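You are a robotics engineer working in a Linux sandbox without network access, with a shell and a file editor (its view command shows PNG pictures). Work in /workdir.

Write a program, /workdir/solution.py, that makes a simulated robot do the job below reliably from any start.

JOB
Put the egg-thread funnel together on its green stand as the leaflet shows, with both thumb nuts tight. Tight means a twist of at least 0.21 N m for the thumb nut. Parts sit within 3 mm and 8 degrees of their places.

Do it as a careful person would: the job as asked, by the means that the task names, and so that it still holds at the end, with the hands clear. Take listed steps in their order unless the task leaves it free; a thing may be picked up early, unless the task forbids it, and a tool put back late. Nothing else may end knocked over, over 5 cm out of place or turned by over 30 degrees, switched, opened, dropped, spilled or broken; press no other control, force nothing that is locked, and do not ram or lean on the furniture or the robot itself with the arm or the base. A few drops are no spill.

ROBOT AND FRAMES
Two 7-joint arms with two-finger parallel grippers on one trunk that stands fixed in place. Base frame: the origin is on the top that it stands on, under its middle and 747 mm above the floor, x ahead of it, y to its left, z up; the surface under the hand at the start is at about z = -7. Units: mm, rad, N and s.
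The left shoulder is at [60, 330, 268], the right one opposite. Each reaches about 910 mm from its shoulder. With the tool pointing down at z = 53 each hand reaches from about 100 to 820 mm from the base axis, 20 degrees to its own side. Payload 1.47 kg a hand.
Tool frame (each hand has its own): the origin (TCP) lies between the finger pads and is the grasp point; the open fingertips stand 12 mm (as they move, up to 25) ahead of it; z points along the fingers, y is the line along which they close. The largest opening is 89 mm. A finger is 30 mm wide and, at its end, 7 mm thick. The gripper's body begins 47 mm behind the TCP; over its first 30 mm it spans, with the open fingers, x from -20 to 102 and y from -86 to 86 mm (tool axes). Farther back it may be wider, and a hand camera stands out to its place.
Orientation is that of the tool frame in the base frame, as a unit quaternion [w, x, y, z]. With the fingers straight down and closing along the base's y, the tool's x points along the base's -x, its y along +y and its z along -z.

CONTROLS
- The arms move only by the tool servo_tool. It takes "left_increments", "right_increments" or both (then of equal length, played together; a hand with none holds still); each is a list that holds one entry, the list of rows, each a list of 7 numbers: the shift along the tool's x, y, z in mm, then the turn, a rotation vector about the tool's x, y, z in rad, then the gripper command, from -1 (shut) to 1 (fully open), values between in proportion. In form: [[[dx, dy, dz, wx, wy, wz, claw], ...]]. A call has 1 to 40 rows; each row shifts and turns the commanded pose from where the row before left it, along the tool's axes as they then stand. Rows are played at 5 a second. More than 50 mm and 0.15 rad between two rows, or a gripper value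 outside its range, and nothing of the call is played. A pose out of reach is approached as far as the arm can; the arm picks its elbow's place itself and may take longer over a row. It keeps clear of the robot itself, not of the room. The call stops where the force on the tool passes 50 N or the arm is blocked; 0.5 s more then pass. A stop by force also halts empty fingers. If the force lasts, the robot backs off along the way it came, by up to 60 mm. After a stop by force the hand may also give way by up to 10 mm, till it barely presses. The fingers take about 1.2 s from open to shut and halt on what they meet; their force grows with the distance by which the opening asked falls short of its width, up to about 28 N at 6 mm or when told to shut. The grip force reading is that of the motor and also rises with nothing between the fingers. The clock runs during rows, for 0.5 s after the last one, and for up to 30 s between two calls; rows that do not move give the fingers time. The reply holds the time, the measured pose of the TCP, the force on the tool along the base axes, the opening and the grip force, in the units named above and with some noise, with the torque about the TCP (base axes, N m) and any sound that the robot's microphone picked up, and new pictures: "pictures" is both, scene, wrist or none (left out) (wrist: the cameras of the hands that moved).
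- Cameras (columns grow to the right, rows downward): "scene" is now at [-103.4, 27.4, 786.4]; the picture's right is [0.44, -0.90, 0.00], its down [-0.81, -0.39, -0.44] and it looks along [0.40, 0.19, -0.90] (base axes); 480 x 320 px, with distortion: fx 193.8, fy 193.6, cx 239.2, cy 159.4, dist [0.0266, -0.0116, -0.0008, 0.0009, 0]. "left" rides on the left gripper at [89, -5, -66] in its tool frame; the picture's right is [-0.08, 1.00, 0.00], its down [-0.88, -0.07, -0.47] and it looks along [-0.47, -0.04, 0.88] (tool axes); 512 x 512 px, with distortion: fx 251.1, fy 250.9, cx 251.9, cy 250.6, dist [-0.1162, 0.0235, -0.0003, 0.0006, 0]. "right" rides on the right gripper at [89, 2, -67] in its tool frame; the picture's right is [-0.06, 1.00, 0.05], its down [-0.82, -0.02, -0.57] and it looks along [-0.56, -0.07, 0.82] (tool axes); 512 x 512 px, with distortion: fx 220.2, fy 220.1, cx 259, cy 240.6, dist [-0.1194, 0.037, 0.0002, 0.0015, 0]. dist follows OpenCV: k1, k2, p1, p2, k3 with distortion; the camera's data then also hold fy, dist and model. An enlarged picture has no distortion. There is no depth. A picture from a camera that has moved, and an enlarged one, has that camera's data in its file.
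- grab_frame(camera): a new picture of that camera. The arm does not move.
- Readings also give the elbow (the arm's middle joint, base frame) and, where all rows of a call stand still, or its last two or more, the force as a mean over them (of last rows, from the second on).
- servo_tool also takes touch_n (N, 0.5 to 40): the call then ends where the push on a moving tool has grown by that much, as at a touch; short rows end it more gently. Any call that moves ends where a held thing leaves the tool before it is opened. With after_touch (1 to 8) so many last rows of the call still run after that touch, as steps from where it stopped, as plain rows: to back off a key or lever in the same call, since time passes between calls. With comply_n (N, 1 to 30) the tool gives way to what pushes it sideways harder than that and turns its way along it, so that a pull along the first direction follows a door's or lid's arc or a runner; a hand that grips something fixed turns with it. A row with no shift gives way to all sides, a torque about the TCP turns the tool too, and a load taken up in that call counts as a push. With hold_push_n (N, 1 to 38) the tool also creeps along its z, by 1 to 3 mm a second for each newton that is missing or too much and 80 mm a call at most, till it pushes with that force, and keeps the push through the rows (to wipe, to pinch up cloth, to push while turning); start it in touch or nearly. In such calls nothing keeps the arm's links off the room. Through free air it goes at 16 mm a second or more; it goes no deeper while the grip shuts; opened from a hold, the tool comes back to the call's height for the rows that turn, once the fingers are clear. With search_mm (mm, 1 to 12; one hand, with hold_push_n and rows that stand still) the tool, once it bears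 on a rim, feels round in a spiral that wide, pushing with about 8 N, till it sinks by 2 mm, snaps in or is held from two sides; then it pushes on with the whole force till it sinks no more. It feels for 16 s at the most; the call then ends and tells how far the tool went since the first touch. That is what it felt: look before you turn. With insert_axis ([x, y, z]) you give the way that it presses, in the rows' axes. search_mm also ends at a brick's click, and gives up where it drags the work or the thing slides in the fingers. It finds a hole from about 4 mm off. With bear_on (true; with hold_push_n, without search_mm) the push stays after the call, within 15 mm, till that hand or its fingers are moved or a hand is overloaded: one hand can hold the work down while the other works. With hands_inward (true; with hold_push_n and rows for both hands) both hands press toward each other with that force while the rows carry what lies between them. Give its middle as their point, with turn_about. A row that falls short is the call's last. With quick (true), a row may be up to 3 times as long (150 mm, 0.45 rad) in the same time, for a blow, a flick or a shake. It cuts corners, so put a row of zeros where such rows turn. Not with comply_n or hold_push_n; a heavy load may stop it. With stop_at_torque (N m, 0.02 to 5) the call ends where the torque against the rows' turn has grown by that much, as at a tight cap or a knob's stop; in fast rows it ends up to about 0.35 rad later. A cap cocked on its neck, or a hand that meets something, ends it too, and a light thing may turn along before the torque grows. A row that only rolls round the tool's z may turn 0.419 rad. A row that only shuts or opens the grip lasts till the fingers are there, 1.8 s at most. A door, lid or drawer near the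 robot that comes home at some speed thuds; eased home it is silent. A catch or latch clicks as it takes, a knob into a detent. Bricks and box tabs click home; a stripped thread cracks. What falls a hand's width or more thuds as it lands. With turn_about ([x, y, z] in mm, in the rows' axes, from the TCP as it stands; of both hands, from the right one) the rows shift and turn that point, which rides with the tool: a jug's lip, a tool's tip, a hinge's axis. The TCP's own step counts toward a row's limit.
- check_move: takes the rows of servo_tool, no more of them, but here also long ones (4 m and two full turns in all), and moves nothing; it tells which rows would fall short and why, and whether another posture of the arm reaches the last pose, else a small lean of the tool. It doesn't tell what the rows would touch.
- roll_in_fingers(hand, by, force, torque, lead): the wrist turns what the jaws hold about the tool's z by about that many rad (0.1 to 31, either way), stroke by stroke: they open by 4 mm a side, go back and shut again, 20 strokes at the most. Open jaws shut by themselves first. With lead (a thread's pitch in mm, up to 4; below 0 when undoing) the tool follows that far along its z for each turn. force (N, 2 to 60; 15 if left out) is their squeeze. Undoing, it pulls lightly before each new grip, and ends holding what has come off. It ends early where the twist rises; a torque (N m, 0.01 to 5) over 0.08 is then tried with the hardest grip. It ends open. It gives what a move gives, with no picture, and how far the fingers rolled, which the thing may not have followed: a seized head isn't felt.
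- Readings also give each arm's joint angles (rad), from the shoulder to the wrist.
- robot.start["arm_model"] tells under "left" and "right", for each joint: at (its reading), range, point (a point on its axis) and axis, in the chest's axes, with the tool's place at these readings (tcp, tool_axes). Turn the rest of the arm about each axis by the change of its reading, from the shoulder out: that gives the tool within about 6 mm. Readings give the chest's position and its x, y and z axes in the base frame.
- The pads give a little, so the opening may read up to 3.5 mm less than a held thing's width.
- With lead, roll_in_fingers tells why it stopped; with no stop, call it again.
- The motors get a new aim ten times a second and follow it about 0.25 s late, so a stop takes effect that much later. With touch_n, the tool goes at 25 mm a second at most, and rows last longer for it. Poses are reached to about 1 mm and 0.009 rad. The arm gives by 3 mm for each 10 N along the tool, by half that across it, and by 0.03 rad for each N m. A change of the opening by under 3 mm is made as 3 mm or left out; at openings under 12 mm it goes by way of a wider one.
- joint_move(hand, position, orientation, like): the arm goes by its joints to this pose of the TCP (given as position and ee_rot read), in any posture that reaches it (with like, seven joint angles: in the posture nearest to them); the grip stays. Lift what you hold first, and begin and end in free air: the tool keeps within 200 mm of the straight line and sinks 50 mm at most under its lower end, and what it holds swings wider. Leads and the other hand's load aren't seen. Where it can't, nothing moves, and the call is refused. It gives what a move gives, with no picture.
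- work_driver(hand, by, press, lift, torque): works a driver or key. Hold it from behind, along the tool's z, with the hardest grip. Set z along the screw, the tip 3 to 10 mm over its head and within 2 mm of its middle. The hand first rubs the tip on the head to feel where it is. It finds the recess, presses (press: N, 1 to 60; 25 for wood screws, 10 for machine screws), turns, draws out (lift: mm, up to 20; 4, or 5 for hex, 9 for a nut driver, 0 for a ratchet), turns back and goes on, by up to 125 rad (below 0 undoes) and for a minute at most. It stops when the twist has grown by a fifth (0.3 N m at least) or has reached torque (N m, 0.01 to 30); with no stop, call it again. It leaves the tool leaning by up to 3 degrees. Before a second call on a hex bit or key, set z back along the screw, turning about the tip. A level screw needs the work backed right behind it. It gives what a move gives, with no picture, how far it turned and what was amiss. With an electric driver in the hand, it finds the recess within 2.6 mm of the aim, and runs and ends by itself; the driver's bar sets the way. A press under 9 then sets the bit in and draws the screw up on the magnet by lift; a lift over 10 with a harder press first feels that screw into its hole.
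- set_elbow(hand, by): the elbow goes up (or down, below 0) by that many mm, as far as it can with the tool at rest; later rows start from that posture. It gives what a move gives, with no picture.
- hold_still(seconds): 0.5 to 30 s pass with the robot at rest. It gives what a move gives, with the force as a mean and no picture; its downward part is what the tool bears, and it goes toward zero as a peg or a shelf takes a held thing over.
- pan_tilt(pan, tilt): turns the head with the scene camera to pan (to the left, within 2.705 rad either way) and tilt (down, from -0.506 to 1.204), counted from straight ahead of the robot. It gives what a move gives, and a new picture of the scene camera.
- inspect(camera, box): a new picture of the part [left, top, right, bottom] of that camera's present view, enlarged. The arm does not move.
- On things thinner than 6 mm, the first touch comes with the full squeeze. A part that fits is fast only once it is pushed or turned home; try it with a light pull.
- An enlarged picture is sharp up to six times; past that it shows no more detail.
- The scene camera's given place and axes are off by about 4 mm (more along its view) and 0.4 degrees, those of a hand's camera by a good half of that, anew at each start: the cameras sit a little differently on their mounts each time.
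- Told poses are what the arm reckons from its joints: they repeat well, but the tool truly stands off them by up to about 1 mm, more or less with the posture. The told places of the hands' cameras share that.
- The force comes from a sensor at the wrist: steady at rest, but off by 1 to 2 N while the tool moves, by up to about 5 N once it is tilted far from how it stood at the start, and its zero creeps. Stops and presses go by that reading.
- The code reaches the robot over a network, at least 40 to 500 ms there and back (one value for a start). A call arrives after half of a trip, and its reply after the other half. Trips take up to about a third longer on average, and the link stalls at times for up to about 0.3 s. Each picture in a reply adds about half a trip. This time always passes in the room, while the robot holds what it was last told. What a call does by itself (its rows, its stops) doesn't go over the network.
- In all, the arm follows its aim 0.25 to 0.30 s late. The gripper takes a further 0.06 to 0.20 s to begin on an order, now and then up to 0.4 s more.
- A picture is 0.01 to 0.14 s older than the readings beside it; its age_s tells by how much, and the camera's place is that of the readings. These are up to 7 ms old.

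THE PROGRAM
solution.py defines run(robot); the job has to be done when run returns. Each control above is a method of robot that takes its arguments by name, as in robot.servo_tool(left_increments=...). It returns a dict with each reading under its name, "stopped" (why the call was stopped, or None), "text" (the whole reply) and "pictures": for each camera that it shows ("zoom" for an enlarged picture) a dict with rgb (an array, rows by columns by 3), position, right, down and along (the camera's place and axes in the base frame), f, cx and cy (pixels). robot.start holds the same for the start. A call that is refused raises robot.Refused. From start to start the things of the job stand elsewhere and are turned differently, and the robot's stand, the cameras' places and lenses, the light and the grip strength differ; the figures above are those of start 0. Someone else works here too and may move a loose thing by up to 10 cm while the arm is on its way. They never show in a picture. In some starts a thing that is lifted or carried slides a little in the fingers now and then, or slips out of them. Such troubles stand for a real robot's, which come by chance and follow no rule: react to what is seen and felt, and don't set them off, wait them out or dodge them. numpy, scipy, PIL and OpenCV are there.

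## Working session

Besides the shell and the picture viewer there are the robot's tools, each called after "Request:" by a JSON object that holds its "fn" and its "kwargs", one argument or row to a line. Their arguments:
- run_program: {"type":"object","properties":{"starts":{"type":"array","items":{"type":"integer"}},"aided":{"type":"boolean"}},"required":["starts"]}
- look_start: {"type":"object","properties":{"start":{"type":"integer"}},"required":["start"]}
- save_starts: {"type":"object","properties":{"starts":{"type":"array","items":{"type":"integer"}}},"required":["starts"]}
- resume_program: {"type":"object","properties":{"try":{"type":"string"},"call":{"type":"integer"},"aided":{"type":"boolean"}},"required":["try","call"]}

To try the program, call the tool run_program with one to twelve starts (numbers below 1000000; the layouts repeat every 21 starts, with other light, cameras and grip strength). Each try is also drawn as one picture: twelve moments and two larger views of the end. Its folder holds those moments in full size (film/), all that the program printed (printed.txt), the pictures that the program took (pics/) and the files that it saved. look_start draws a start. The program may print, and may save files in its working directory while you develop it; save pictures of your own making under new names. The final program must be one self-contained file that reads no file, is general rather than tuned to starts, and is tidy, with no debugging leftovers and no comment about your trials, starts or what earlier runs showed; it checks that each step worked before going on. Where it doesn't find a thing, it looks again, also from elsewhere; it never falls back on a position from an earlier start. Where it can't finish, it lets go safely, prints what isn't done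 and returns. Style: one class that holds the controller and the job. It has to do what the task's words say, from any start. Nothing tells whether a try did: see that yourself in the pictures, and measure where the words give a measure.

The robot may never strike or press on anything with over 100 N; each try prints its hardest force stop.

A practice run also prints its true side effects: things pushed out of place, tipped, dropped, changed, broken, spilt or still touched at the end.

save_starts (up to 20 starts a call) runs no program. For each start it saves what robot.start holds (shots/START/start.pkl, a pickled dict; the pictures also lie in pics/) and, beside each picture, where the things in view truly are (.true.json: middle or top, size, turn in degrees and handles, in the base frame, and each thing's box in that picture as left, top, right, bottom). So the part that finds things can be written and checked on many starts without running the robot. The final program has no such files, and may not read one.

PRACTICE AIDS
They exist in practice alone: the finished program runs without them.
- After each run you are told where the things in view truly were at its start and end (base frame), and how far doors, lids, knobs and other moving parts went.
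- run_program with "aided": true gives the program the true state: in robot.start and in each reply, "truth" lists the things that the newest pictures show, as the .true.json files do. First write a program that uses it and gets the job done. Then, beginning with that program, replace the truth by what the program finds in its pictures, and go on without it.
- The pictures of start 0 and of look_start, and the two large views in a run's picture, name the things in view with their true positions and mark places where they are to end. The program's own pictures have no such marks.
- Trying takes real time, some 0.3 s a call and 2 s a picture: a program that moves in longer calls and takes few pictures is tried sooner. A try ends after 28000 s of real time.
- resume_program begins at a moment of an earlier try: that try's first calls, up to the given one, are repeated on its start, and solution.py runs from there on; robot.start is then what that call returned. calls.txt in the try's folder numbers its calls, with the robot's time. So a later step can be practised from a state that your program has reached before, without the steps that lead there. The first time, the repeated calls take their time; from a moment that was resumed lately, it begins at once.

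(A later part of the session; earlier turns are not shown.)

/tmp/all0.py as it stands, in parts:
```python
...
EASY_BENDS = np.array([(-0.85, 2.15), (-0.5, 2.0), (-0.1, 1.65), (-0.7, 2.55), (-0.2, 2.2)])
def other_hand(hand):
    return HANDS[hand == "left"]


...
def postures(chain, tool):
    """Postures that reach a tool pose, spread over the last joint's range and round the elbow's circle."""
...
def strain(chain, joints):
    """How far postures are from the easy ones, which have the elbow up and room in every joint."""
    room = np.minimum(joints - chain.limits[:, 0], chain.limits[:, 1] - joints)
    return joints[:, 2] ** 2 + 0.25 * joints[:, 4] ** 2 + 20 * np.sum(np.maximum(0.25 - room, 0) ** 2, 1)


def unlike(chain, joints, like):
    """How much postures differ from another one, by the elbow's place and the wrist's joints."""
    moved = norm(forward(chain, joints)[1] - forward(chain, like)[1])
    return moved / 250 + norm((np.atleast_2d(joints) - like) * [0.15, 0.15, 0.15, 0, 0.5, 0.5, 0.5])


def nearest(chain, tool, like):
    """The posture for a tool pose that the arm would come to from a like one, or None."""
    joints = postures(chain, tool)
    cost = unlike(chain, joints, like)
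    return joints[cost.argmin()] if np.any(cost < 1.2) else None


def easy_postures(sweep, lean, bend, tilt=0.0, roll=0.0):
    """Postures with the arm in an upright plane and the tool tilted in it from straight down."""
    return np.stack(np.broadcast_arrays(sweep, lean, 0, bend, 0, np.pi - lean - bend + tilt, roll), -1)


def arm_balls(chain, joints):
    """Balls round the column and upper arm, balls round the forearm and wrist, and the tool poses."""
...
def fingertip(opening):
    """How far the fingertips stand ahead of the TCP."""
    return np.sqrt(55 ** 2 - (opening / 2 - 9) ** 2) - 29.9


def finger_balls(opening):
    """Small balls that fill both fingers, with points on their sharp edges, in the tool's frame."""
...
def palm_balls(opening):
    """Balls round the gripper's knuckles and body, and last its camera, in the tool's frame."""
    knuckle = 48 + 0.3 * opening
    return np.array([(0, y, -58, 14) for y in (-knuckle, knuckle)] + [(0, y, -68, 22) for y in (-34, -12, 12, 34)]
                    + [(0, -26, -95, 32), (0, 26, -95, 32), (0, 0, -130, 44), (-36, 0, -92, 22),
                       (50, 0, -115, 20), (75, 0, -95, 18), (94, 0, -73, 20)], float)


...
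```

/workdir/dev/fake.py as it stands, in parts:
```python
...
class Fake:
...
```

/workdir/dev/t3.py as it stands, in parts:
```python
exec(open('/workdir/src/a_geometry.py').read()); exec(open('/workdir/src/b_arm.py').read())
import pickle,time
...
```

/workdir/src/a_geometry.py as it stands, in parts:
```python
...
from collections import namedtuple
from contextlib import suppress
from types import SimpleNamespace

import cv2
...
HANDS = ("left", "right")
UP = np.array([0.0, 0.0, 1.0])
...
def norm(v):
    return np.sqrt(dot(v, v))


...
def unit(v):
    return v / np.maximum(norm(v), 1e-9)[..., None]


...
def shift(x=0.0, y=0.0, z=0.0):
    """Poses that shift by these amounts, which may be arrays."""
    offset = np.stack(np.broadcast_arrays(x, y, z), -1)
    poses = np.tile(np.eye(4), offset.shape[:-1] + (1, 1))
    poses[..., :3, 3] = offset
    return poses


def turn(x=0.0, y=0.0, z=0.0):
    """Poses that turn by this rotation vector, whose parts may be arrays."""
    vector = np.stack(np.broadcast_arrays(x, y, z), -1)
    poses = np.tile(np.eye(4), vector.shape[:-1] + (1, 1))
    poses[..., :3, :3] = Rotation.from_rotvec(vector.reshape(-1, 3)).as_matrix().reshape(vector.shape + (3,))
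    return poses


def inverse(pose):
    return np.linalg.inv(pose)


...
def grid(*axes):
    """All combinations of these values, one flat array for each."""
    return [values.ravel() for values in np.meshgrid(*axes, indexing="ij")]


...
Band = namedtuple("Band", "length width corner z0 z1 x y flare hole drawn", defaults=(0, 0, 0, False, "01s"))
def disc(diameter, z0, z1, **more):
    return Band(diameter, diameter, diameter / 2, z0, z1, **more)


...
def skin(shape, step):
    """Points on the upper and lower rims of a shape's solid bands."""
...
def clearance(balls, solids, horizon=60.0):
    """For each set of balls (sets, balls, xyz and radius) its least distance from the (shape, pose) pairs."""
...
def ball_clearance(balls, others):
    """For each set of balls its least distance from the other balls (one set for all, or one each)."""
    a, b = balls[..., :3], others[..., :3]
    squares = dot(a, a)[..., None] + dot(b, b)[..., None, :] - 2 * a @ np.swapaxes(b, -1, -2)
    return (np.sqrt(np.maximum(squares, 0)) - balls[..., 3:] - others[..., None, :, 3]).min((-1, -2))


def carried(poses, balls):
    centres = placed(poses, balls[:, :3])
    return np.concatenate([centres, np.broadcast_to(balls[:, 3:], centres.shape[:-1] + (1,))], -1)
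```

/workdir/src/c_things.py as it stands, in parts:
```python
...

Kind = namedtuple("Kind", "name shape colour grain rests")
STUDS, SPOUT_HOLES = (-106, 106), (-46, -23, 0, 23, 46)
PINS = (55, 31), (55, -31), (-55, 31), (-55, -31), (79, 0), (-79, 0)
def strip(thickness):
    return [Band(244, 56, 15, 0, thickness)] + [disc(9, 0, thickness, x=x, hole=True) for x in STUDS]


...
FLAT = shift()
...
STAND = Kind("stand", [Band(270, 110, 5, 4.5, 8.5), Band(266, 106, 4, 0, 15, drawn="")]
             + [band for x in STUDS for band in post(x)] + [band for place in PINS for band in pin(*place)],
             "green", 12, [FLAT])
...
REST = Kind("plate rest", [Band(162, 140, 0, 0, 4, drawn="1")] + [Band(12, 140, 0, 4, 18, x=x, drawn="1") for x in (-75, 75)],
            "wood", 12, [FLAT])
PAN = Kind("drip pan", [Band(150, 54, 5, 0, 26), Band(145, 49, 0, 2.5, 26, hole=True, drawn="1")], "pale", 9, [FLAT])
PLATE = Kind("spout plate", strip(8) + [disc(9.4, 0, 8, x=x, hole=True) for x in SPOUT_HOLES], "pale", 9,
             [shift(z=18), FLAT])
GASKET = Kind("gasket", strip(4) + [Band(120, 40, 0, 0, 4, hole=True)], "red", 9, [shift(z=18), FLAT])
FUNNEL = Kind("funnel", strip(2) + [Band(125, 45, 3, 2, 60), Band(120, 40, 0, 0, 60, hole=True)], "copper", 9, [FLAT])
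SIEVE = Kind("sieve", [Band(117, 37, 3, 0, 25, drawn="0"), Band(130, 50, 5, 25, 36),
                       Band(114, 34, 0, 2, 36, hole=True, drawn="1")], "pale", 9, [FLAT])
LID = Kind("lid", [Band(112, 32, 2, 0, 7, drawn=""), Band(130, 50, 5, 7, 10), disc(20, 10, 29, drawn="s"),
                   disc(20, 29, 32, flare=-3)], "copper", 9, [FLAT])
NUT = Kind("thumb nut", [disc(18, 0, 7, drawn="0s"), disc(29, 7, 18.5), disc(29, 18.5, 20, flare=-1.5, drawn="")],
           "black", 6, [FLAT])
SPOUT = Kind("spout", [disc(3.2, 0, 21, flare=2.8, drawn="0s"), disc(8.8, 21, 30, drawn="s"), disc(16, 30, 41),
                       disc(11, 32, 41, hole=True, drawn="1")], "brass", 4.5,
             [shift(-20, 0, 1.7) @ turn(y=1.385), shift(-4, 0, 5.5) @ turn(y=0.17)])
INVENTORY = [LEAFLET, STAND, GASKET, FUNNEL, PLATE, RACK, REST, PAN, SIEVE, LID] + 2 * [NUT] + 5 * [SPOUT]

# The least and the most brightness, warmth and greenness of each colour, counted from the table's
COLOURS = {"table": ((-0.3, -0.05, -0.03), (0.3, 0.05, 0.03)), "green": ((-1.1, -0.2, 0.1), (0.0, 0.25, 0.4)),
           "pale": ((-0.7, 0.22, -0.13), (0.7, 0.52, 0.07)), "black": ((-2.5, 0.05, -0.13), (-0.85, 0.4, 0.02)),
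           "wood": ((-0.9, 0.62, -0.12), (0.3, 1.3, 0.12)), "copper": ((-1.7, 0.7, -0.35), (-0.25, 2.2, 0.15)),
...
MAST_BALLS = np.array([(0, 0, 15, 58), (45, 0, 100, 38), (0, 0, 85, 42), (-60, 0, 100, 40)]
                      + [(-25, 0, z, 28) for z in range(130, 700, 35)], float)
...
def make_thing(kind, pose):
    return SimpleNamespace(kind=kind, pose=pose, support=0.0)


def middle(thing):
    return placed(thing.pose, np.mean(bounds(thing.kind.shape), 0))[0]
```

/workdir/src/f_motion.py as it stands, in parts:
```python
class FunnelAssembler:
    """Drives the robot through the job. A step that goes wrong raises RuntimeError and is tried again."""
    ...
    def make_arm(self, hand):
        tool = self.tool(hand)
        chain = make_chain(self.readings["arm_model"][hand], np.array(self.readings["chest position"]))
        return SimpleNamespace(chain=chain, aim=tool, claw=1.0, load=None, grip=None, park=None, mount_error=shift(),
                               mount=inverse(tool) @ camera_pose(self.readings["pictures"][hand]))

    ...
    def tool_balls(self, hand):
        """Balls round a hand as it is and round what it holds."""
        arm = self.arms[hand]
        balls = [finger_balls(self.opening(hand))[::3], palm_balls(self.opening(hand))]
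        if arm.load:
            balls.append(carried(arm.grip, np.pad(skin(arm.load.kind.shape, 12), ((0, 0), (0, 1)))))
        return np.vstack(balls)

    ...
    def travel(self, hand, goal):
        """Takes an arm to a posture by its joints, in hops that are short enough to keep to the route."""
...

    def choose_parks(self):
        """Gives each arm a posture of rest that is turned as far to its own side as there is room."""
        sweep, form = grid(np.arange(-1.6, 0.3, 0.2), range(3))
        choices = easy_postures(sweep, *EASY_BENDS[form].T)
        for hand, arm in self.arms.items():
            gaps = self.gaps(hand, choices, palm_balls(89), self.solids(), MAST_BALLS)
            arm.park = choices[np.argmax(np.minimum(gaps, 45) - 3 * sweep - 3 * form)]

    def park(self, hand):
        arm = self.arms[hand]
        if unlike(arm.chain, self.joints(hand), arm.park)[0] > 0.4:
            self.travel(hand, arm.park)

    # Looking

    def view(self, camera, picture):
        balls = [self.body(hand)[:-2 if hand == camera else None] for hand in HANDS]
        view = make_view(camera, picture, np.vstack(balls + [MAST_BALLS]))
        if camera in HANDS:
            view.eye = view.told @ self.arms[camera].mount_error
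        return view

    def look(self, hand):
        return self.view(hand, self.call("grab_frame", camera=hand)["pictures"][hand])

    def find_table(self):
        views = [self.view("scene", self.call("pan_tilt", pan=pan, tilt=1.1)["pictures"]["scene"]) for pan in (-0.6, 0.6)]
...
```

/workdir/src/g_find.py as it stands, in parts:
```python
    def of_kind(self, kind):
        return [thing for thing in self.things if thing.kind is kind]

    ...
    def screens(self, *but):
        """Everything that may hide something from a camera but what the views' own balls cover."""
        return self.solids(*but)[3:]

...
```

View /tmp/a.png

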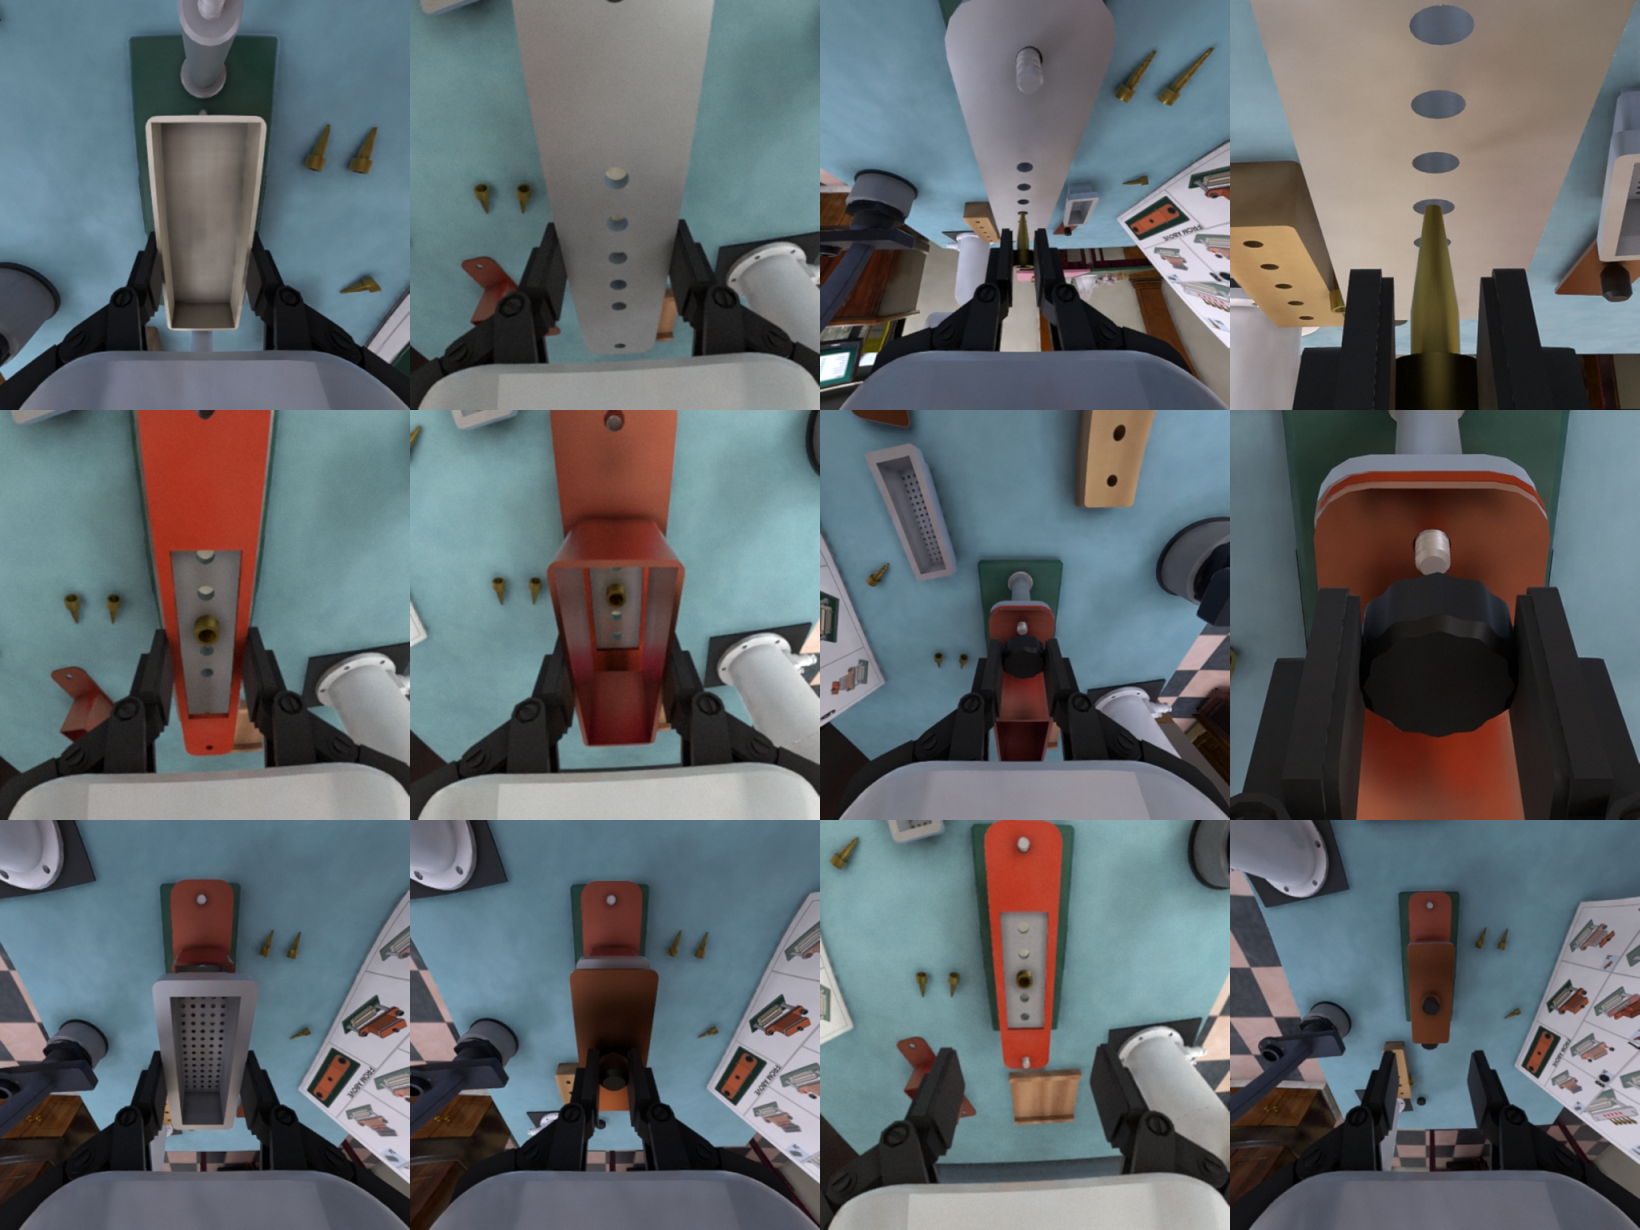

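```bash
cd /workdir && python - <<'EOF'
s=open('src/c_things.py').read()
s=s.replace('''Kind = namedtuple("Kind", "name shape colour grain rests")
''','''Kind = namedtuple("Kind", "name shape colour grain rests grip", defaults=(None,))
Grip = namedtuple("Grip", "width height depths yaws shifts pitches corners squeezed",
                  defaults=(2, (0, -10, 10, -25, 25), (0, 0.14, 0.3, 0.45, 0.6, -0.14, -0.3), (0,), 0))
Step = namedtuple("Step", "kind host seat entry drop")
''')
i=s.index('PAN = Kind'); j=s.index('INVENTORY')
s=s[:i]+'''PAN = Kind("drip pan", [Band(150, 54, 5, 0, 26), Band(145, 49, 0, 2.5, 26, hole=True, drawn="1")],
           "pale", 9, [FLAT], Grip(54, 17, (8, 2)))
PLATE = Kind("spout plate", strip(8) + [disc(9.4, 0, 8, x=x, hole=True) for x in SPOUT_HOLES],
             "pale", 9, [FLAT, shift(z=18)], Grip(56, 4, (8, 2.4)))
GASKET = Kind("gasket", strip(4) + [Band(120, 40, 0, 0, 4, hole=True)],
              "red", 9, [FLAT, shift(z=18)], Grip(56, 2, (5, 0.6), squeezed=51))
FUNNEL = Kind("funnel", strip(2) + [Band(125, 45, 3, 2, 60), Band(120, 40, 0, 0, 60, hole=True)],
              "copper", 9, [FLAT], Grip(45, 46, (11, 0)))
SIEVE = Kind("sieve", [Band(117, 37, 3, 0, 25, drawn="0"), Band(130, 50, 5, 25, 36),
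                       Band(114, 34, 0, 2, 36, hole=True, drawn="1")], "pale", 9, [FLAT], Grip(50, 30.5, (7, 3)))
LID = Kind("lid", [Band(112, 32, 2, 0, 7, drawn=""), Band(130, 50, 5, 7, 10), disc(20, 10, 29, drawn="s"),
                   disc(20, 29, 32, flare=-3)], "copper", 9, [FLAT], Grip(20, 22, (7, 3), 12, (0,), corners=(0, -7, 7)))
NUT = Kind("thumb nut", [disc(18, 0, 7, drawn="0s"), disc(29, 7, 18.5), disc(29, 18.5, 20, flare=-1.5, drawn="")],
           "black", 6, [FLAT], Grip(30, 14, (3,), 16, (0,), np.arange(-2, 5) * 0.2, (0, -7, 7)))
SPOUT = Kind("spout", [disc(3.2, 0, 21, flare=2.8, drawn="0s"), disc(8.8, 21, 30, drawn="s"), disc(16, 30, 41),
                       disc(11, 32, 41, hole=True, drawn="1")],
             "brass", 4.5, [shift(-20, 0, 1.7) @ turn(y=1.385), shift(-4, 0, 5.5) @ turn(y=0.17)],
             Grip(16, 35.5, (3.7,), 8, (0,), np.arange(-13, 14) * 0.135, (0, -6, 6, -10.4, 10.4)))
'''+s[j:]
s=s.replace('''
# The least and the most''','''
# The leaflet's steps: a part's seat on its host, how far above it the part enters, and from how high it may slide home
STEPS = ([Step(PAN, STAND, shift(z=15), 8, 2), Step(PLATE, STAND, shift(z=95), 23, 3)]
         + [Step(SPOUT, PLATE, shift(x, 0, -22), 30, 19) for x in SPOUT_HOLES]
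         + [Step(GASKET, STAND, shift(z=103), 15, 12), Step(FUNNEL, STAND, shift(z=107), 11, 3)]
         + [Step(NUT, STAND, shift(x, 0, 109), 9, 11) for x in STUDS]
         + [Step(SIEVE, FUNNEL, shift(z=35), 25, 3), Step(LID, SIEVE, shift(z=29), 7, 2.5)])

# The least and the most''')
s=s.replace('''    return SimpleNamespace(kind=kind, pose=pose, support=0.0)
''','''    return SimpleNamespace(kind=kind, pose=pose, support=0.0, seated=False, failed=[])
''')
s+='''def is_round(kind):
    return kind is NUT or kind is SPOUT


def holds(grip):
    """Tool poses in a part's frame that grip it, and how much speaks against each."""
    x, yaw, pitch, corner, depth = grid(grip.shifts, np.linspace(0, 2 * np.pi, grip.yaws, False), grip.pitches,
                                        grip.corners, grip.depths)
    poses = shift(x, 0, grip.height) @ turn(z=yaw) @ turn(x=np.pi) @ turn(y=pitch)
    return (poses @ shift(corner, 0, depth - fingertip(grip.width)),
            np.abs(x) / 20 + np.abs(corner) / 20 + (depth != grip.depths[0]) + np.abs(pitch))


def as_balls(kind):
    return np.pad(skin(kind.shape, 12), ((0, 0), (0, 1)))


'''
open('src/c_things.py','w').write(s)

s=open('src/f_motion.py').read()
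s=s.replace("load=None, grip=None, park=None, mount_error=shift(),","load=None, grip=None, way_out=None, parks=None,\n                               mount_error=shift(),")
s=s.replace("balls.append(carried(arm.grip, np.pad(skin(arm.load.kind.shape, 12), ((0, 0), (0, 1)))))","balls.append(carried(arm.grip, as_balls(arm.load.kind)))")
i=s.index('    def choose_parks'); j=s.index('    # Looking')
s=s[:i]+'''    def choose_parks(self):
        """Gives each arm postures of rest, first those that are turned as far to its own side as there is room."""
        sweep, form = grid(np.arange(-2.4, 0.5, 0.2), range(3))
        choices = easy_postures(sweep, *EASY_BENDS[form].T)
        for hand, arm in self.arms.items():
            gaps = self.gaps(hand, choices, palm_balls(89), self.solids(), MAST_BALLS)
            order = np.argsort(3 * np.abs(sweep + 1.6) + form - np.minimum(gaps, 45))
            arm.parks = choices[order[:max(np.sum(gaps > 30), 1)]]
            inner, outer, tool = arm_balls(arm.chain, arm.parks)
            arm.park_balls = np.concatenate([inner, outer, carried(tool, palm_balls(89))], 1)

    def park_gaps(self, hand, joints):
        """How far each park of the other arm is from this one in all of these postures."""
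        inner, outer, tool = arm_balls(self.arms[hand].chain, joints)
        busy = np.concatenate([inner, outer, carried(tool, palm_balls(60))], 1)
        return ball_clearance(self.arms[other_hand(hand)].park_balls, busy.reshape(-1, 4))

    def park(self, hand, gaps=0.0):
        """Sends an arm to the best of its parks, given their gaps from the other arm's work."""
        arm = self.arms[hand]
        there = unlike(arm.chain, arm.parks, self.joints(hand)) < 0.3
        merit = np.minimum(gaps, 80) - 0.5 * np.arange(len(arm.parks))
        if not there[np.argmax(merit + 20 * there)]:
            self.travel(hand, arm.parks[np.argmax(merit)])

'''+s[j:]
open('src/f_motion.py','w').write(s)
EOF
cat > src/h_plan.py <<'EOF'
    # Planning

    def stance(self, hand, path, solids):
        """The easiest clear postures along a straight path of tool poses and their cost, or None."""
        chain = self.arms[hand].chain
        joints = postures(chain, path[0])
        joints = joints[np.argsort(strain(chain, joints))[:60]]
        if not len(joints):
            return None
        column = self.arms[other_hand(hand)].park_balls[0, :8]
        gaps = self.gaps(hand, joints, palm_balls(60)[6:], solids, column)
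        costs = strain(chain, joints) + 15 / np.maximum(gaps, 1)
        for first in joints[np.argsort(costs + 1000 * (gaps < 6))[:min(np.sum(gaps >= 6), 9):3]]:
            way = [first]
            for pose in path[1:]:
                way.append(nearest(chain, pose, way[-1]) if way[-1] is not None else None)
            if way[-1] is not None and np.abs(np.diff(way, axis=0)).max() < 0.5:
                way = np.array(way)
                gap = min(self.gaps(hand, way, palm_balls(60)[6:], solids, column).min(), self.park_gaps(hand, way).max())
                stretch = max(1.1 - way[:, 3].min(), 0)
                if gap >= 6:
                    return way, strain(chain, way).max() + 15 / gap + 3 * stretch
        return None

    def grasps(self, thing):
        """Ways to pick a thing up, roughly the best first."""
        grip, solids = thing.kind.grip, self.solids(thing)
        poses, costs = holds(grip)
        tools = thing.pose @ poses
        fits = clearance(carried(poses, finger_balls(grip.width + 1)), [(thing.kind.shape, FLAT)]) > -0.5
        fits &= (tools[:, 2, 2] < -0.4) & (np.abs(tools[:, 2, 1]) < 0.3)
        poses, costs, tools = poses[fits], costs[fits], tools[fits]
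        choices = []
        for opening, narrow in ((grip.width + 16, 0), (grip.width + 8, 1.5)):
            balls = np.vstack([finger_balls(opening), finger_balls(grip.width), palm_balls(opening) + (0, 0, 0, 3)])
            gaps = clearance(carried(tools, balls), solids)
            sideways = clearance(carried(tools, balls), solids[:2] + solids[3:])
            choices += [(costs[i] + narrow + 5 / sideways[i], i, opening, balls) for i in np.flatnonzero(gaps > 1.2)]
        for cost, i, opening, balls in sorted(choices, key=lambda choice: choice[0]):
            load = carried(inverse(poses[i]), as_balls(thing.kind))
            for way in (UP, unit(UP - tools[i, :3, 2]), -tools[i, :3, 2]):
                path = shift(*np.outer(way, np.linspace(0, HOVER, 10))) @ tools[i]
                if clearance(carried(path[1:], balls), solids).min() > 2 and clearance(carried(path[1:], load), solids).min() > -1.5:
                    for hand in HANDS:
                        found = self.stance(hand, path[::3], solids)
                        tried = sum(hand == other and np.abs(hold - poses[i])[:3, :3].max() < 0.2 for other, hold in thing.failed)
                        if found:
                            yield Move(hand, poses[i], thing.pose, opening, way * HOVER, found[0], cost + found[1] + 1.5 * tried)
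                    break

    def placing(self, thing, hand, hold, seats, entry, drop):
        """The best way to bring a thing that is held like this down to one of these seats, or None."""
        width, solids = thing.kind.grip.width, self.solids(thing)
        opening = width + (6 if thing.kind is SPOUT else 14)
        balls = np.vstack([finger_balls(opening), finger_balls(thing.kind.grip.squeezed or width), palm_balls(opening) + (0, 0, 0, 3)])
        rises = np.arange(0, drop + 0.1, 1.5)
        gaps = clearance(carried((shift(z=rises)[:, None] @ seats @ hold).reshape(-1, 4, 4), balls), solids).reshape(len(rises), -1)
        best = None
        for seat, column in zip(seats, gaps.T):
            if column.max() > 0.7:
                low = np.argmax(column > 0.7)
                path = shift(z=np.linspace(rises[low], entry + CLEAR, 7)) @ seat @ hold
                found = clearance(carried(path, balls), solids).min() > 0.5 and self.stance(hand, path[::3], solids)
                cost = found and found[1] + rises[low] / 6 + 0.1 * found[0][0, 6] ** 2
                if found and (best is None or cost < best.cost):
                    best = Move(hand, hold, seat, opening, rises[low] * UP, found[0], cost)
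        return best

    def seats(self, step):
        """The poses in which a step's part may sit on its host."""
        yaws = np.linspace(0, 2 * np.pi, 16 if is_round(step.kind) else 2, False)
        return self.of_kind(step.host)[0].pose @ step.seat @ turn(z=yaws)

    def seating(self, thing, hand, hold, step):
        """The best way to seat a part that is held like this, or None. A nut must lie on the tool's axis."""
        if step.kind is NUT and (hold[2, 2] > -0.995 or norm(hold[:2, 3]) > 3):
            return None
        return self.placing(thing, hand, hold, self.seats(step), step.entry, step.drop)

    def direct_grasp(self, thing, step, choices=4):
        """The best way to pick a part up from which it can go straight to its seat, or None."""
        plans = []
        for grasp in islice(self.grasps(thing), 60):
            seating = self.seating(thing, grasp.hand, grasp.hold, step)
            if seating:
                plans.append(grasp._replace(cost=grasp.cost + seating.cost))
            if len(plans) == choices:
                break
        return min(plans, key=lambda plan: plan.cost, default=None)

    def free_spots(self, *but):
        """Poses on the table that are far from everything and easy to reach, the best first."""
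        x, y = grid(np.arange(-360, 361, 30), np.arange(-570, 571, 30))
        spots = self.table @ shift(x, y)
        room = clearance(carried(spots, np.array([(0, 0, 10, 0)])), self.solids(*but)[:2] + self.screens(*but), 130)
        reach = np.array([norm((spots[:, :3, 3] - arm.chain.shoulder)[:, :2]) for arm in self.arms.values()])
        merit = room - 0.5 * np.abs(reach.min(0) - 370) - 0.2 * np.maximum(reach.max(0) - 650, 0)
        chosen = []
        for i in np.argsort(-merit)[:150]:
            if room[i] > 45 and all(norm((spots[i] - spot)[:3, 3]) > 100 for spot in chosen):
                chosen.append(spots[i])
        return chosen[:5]

    def laying_down(self, thing, hand, hold, step=None):
        """A way to lay a held thing on the table, where given so that a new grip serves the step, or None."""
        solids = self.solids(thing)
        for spot in self.free_spots(thing):
            options = []
            for yaw in np.linspace(0, 2 * np.pi, 8, False):
                pose = spot @ turn(z=yaw) @ thing.kind.rests[0]
                if clearance(carried(pose[None], as_balls(thing.kind)), solids[:2] + solids[3:])[0] > 20:
                    rolls = np.linspace(0, 2 * np.pi, 8 if thing.kind is SPOUT else 1, False)
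                    options.append(self.placing(thing, hand, hold, pose @ turn(z=rolls), 0, 4))
            for move in sorted(filter(None, options), key=lambda move: move.cost)[:3]:
                moved, thing.pose = thing.pose, levelled(thing.kind, move.pose)
                serves = step is None or self.direct_grasp(thing, step, 1)
                thing.pose = moved
                if serves:
                    return move
        return None

    def plan_grasp(self, thing, step):
        """A way to pick a part up, for its seat if that can be done and else for laying it down elsewhere."""
        grasp = self.direct_grasp(thing, step)
        if grasp is None or grasp.cost > 12:
            for other in sorted(islice(self.grasps(thing), 8), key=lambda move: move.cost):
                if (grasp is None or other.cost < grasp.cost - 9) and self.laying_down(thing, other.hand, other.hold, step):
                    return other, False
        if grasp is None:
            raise RuntimeError(f"no grip for the {thing.kind.name}")
        return grasp, True

EOF
python - <<'EOF'
s=open('/workdir/src/a_geometry.py').read()
s=s.replace("from contextlib import suppress\n","from contextlib import suppress\nfrom itertools import islice\n")
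open('/workdir/src/a_geometry.py','w').write(s)
s=open('/workdir/src/c_things.py').read()
s=s.replace('''Step = namedtuple("Step", "kind host seat entry drop")
''','''Step = namedtuple("Step", "kind host seat entry drop")
Move = namedtuple("Move", "hand hold pose opening way joints cost")
HOVER, CLEAR = 81, 30
''')
s=s.replace('''def holds(grip):''','''def levelled(kind, pose):
    """A round thing's pose, rolled about its axis till its y is level."""
    if is_round(kind) and pose[2, 2] < 0.999:
        return pose @ turn(z=np.arctan2(-pose[2, 1], -pose[2, 0]))
    return pose


def holds(grip):''')
open('/workdir/src/c_things.py','w').write(s)
EOF
cat > dev/t10.py <<'EOF'
exec(open('/workdir/dev/fake.py').read())
K={k.name:k for k in INVENTORY}
def world(s):
    W=pickle.load(open(f'/workdir/dev/worlds/world{s}.pkl','rb')); job=FunnelAssembler(Fake(s)); job.table=W['table']; job.surveyed=True
    job.things=[make_thing(K[n],levelled(K[n],P)) for n,P in W['things']]
    for t in job.things:
        if t.kind.grip:
            r=min(t.kind.rests,key=lambda r:abs(r[2,3]+job.table[2,3]-t.pose[2,3])+50*abs(r[2,2]-t.pose[2,2])); t.pose[2,3]=r[2,3]+job.table[2,3]
        elif t.kind in (STAND,REST): t.pose[2,3]=job.table[2,3]
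    job.choose_parks(); return job
def desc(T): return 'p%.0f'%np.degrees(np.arcsin(np.clip(T[2,0],-1,1)))
if __name__=='__main__':
  for s in map(int,sys.argv[1:]):
    job=world(s); out=[]; t0=time.time()
    for step in STEPS:
        t=[t for t in job.of_kind(step.kind) if not t.seated][0]
        try:
            g,direct=job.plan_grasp(t,step); tag=''
            if not direct:
                tag='REGRASP%s(%s %s %.1f)'%(middle(t)[:2].round(),g.hand[0],desc(t.pose@g.hold),g.cost); m=job.laying_down(t,g.hand,g.hold,step); t.pose=levelled(t.kind,m.pose); g,_=job.plan_grasp(t,step)
            m=job.seating(t,g.hand,g.hold,step)
            out.append('%s%s:%s %s>%s%s c%.1f'%(tag,step.kind.name.split()[-1][:3],g.hand[0],desc(t.pose@g.hold),desc(m.pose@g.hold),'^%.0f'%m.way[2] if m.way[2] else '',g.cost)); t.pose=m.pose
        except RuntimeError as e: out.append('FAIL %s %s'%(t.kind.name,middle(t).round())); t.pose=job.seats(step)[0]
        t.seated=True
    print(s,' | '.join(out),'%.0f s'%(time.time()-t0),flush=True)
EOF
export OMP_NUM_THREADS=1 OPENBLAS_NUM_THREADS=1; (timeout 500 python dev/t10.py 0 1 3 > /tmp/o1 2>&1 & timeout 500 python dev/t10.py 6 7 10 > /tmp/o2 2>&1; wait); cat /tmp/o1 /tmp/o2
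```

```text
0 pan:r p17>p17 c1.8 | pla:l p-0>p-0 c1.8 | spo:l p64>p-16^6 c10.8 | spo:l p-6>p-85^10 c6.9 | spo:l p-6>p-85^10 c6.8 | spo:r p56>p-23^9 c8.1 | spo:r p56>p-23^9 c3.8 | gas:l p-8>p-8^8 c2.6 | fun:l p0>p-0 c0.7 | REGRASP[ 50. -90.](l p-11 1.2)nut:r p0>p0 c1.1 | nut:l p0>p-0 c0.7 | sie:r p-0>p0 c0.6 | lid:r p-0>p0 c0.6 12 s
1 pan:l p17>p17 c2.5 | pla:l p8>p8 c2.6 | spo:l p48>p-31^12 c4.2 | spo:l p10>p-70^12 c4.4 | spo:l p6>p85^10 c7.5 | spo:r p56>p-23^9 c3.5 | spo:r p-23>p-23^6 c3.7 | gas:l p0>p-0^6 c2.1 | fun:l p-0>p-0 c0.7 | nut:l p0>p0 c2.2 | nut:l p-0>p0 c0.7 | sie:r p0>p0 c0.6 | lid:r p-0>p0 c0.6 13 s
3 pan:r p17>p17 c1.8 | pla:l p0>p0 c1.2 | spo:l p-6>p-85^16 c8.4 | spo:r p56>p-23^9 c3.6 | spo:l p56>p-23^9 c3.7 | spo:l p64>p-15^6 c3.8 | spo:r p64>p-15^6 c3.8 | gas:l p-0>p0^6 c2.1 | fun:l p8>p8 c2.3 | nut:l p-0>p-0 c0.8 | REGRASP[  95. -252.](l p-23 2.5)nut:l p0>p-0 c0.7 | sie:r p0>p-0 c0.9 | lid:r p0>p-0 c1.4 17 s
6 pan:r p17>p17 c2.0 | pla:r p-0>p0 c2.7 | spo:r p41>p-39^15 c5.6 | spo:r p48>p-31^12 c4.7 | spo:l p64>p-16^6 c3.6 | spo:r p64>p-16^6 c3.7 | spo:l p41>p-39^15 c6.4 | gas:r p-0>p0^6 c2.0 | fun:l p-0>p-0 c0.6 | nut:r p-0>p0 c2.0 | nut:r p0>p0 c0.7 | sie:r p0>p0 c0.7 | lid:r p0>p0 c0.6 11 s
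7 pan:r p17>p17 c3.1 | pla:l p-0>p-0 c3.1 | spo:l p17>p-62^16 c5.4 | spo:r p56>p-23^9 c3.9 | spo:l p48>p-31^12 c5.3 | spo:r p56>p-23^9 c4.2 | FAIL spout [73. 16. -0.] | gas:l p0>p-0^6 c2.4 | fun:l p0>p-0 c0.7 | nut:l p-0>p-0 c1.1 | nut:l p-0>p-0 c1.2 | sie:r p-0>p0 c0.6 | lid:r p-0>p0 c0.6 11 s
10 pan:r p17>p17 c2.5 | pla:r p-8>p-8 c1.7 | spo:l p10>p-70^12 c4.2 | spo:l p10>p-70^14 c4.7 | spo:r p56>p-23^9 c5.7 | spo:r p2>p-77^12 c7.3 | spo:r p-23>p-23^6 c6.0 | gas:r p-0>p-0^6 c2.3 | fun:l p0>p0 c0.7 | nut:r p0>p0 c3.6 | nut:r p0>p0 c1.6 | sie:r p0>p-0 c0.7 | lid:l p-0>p-0 c2.0 12 s
```

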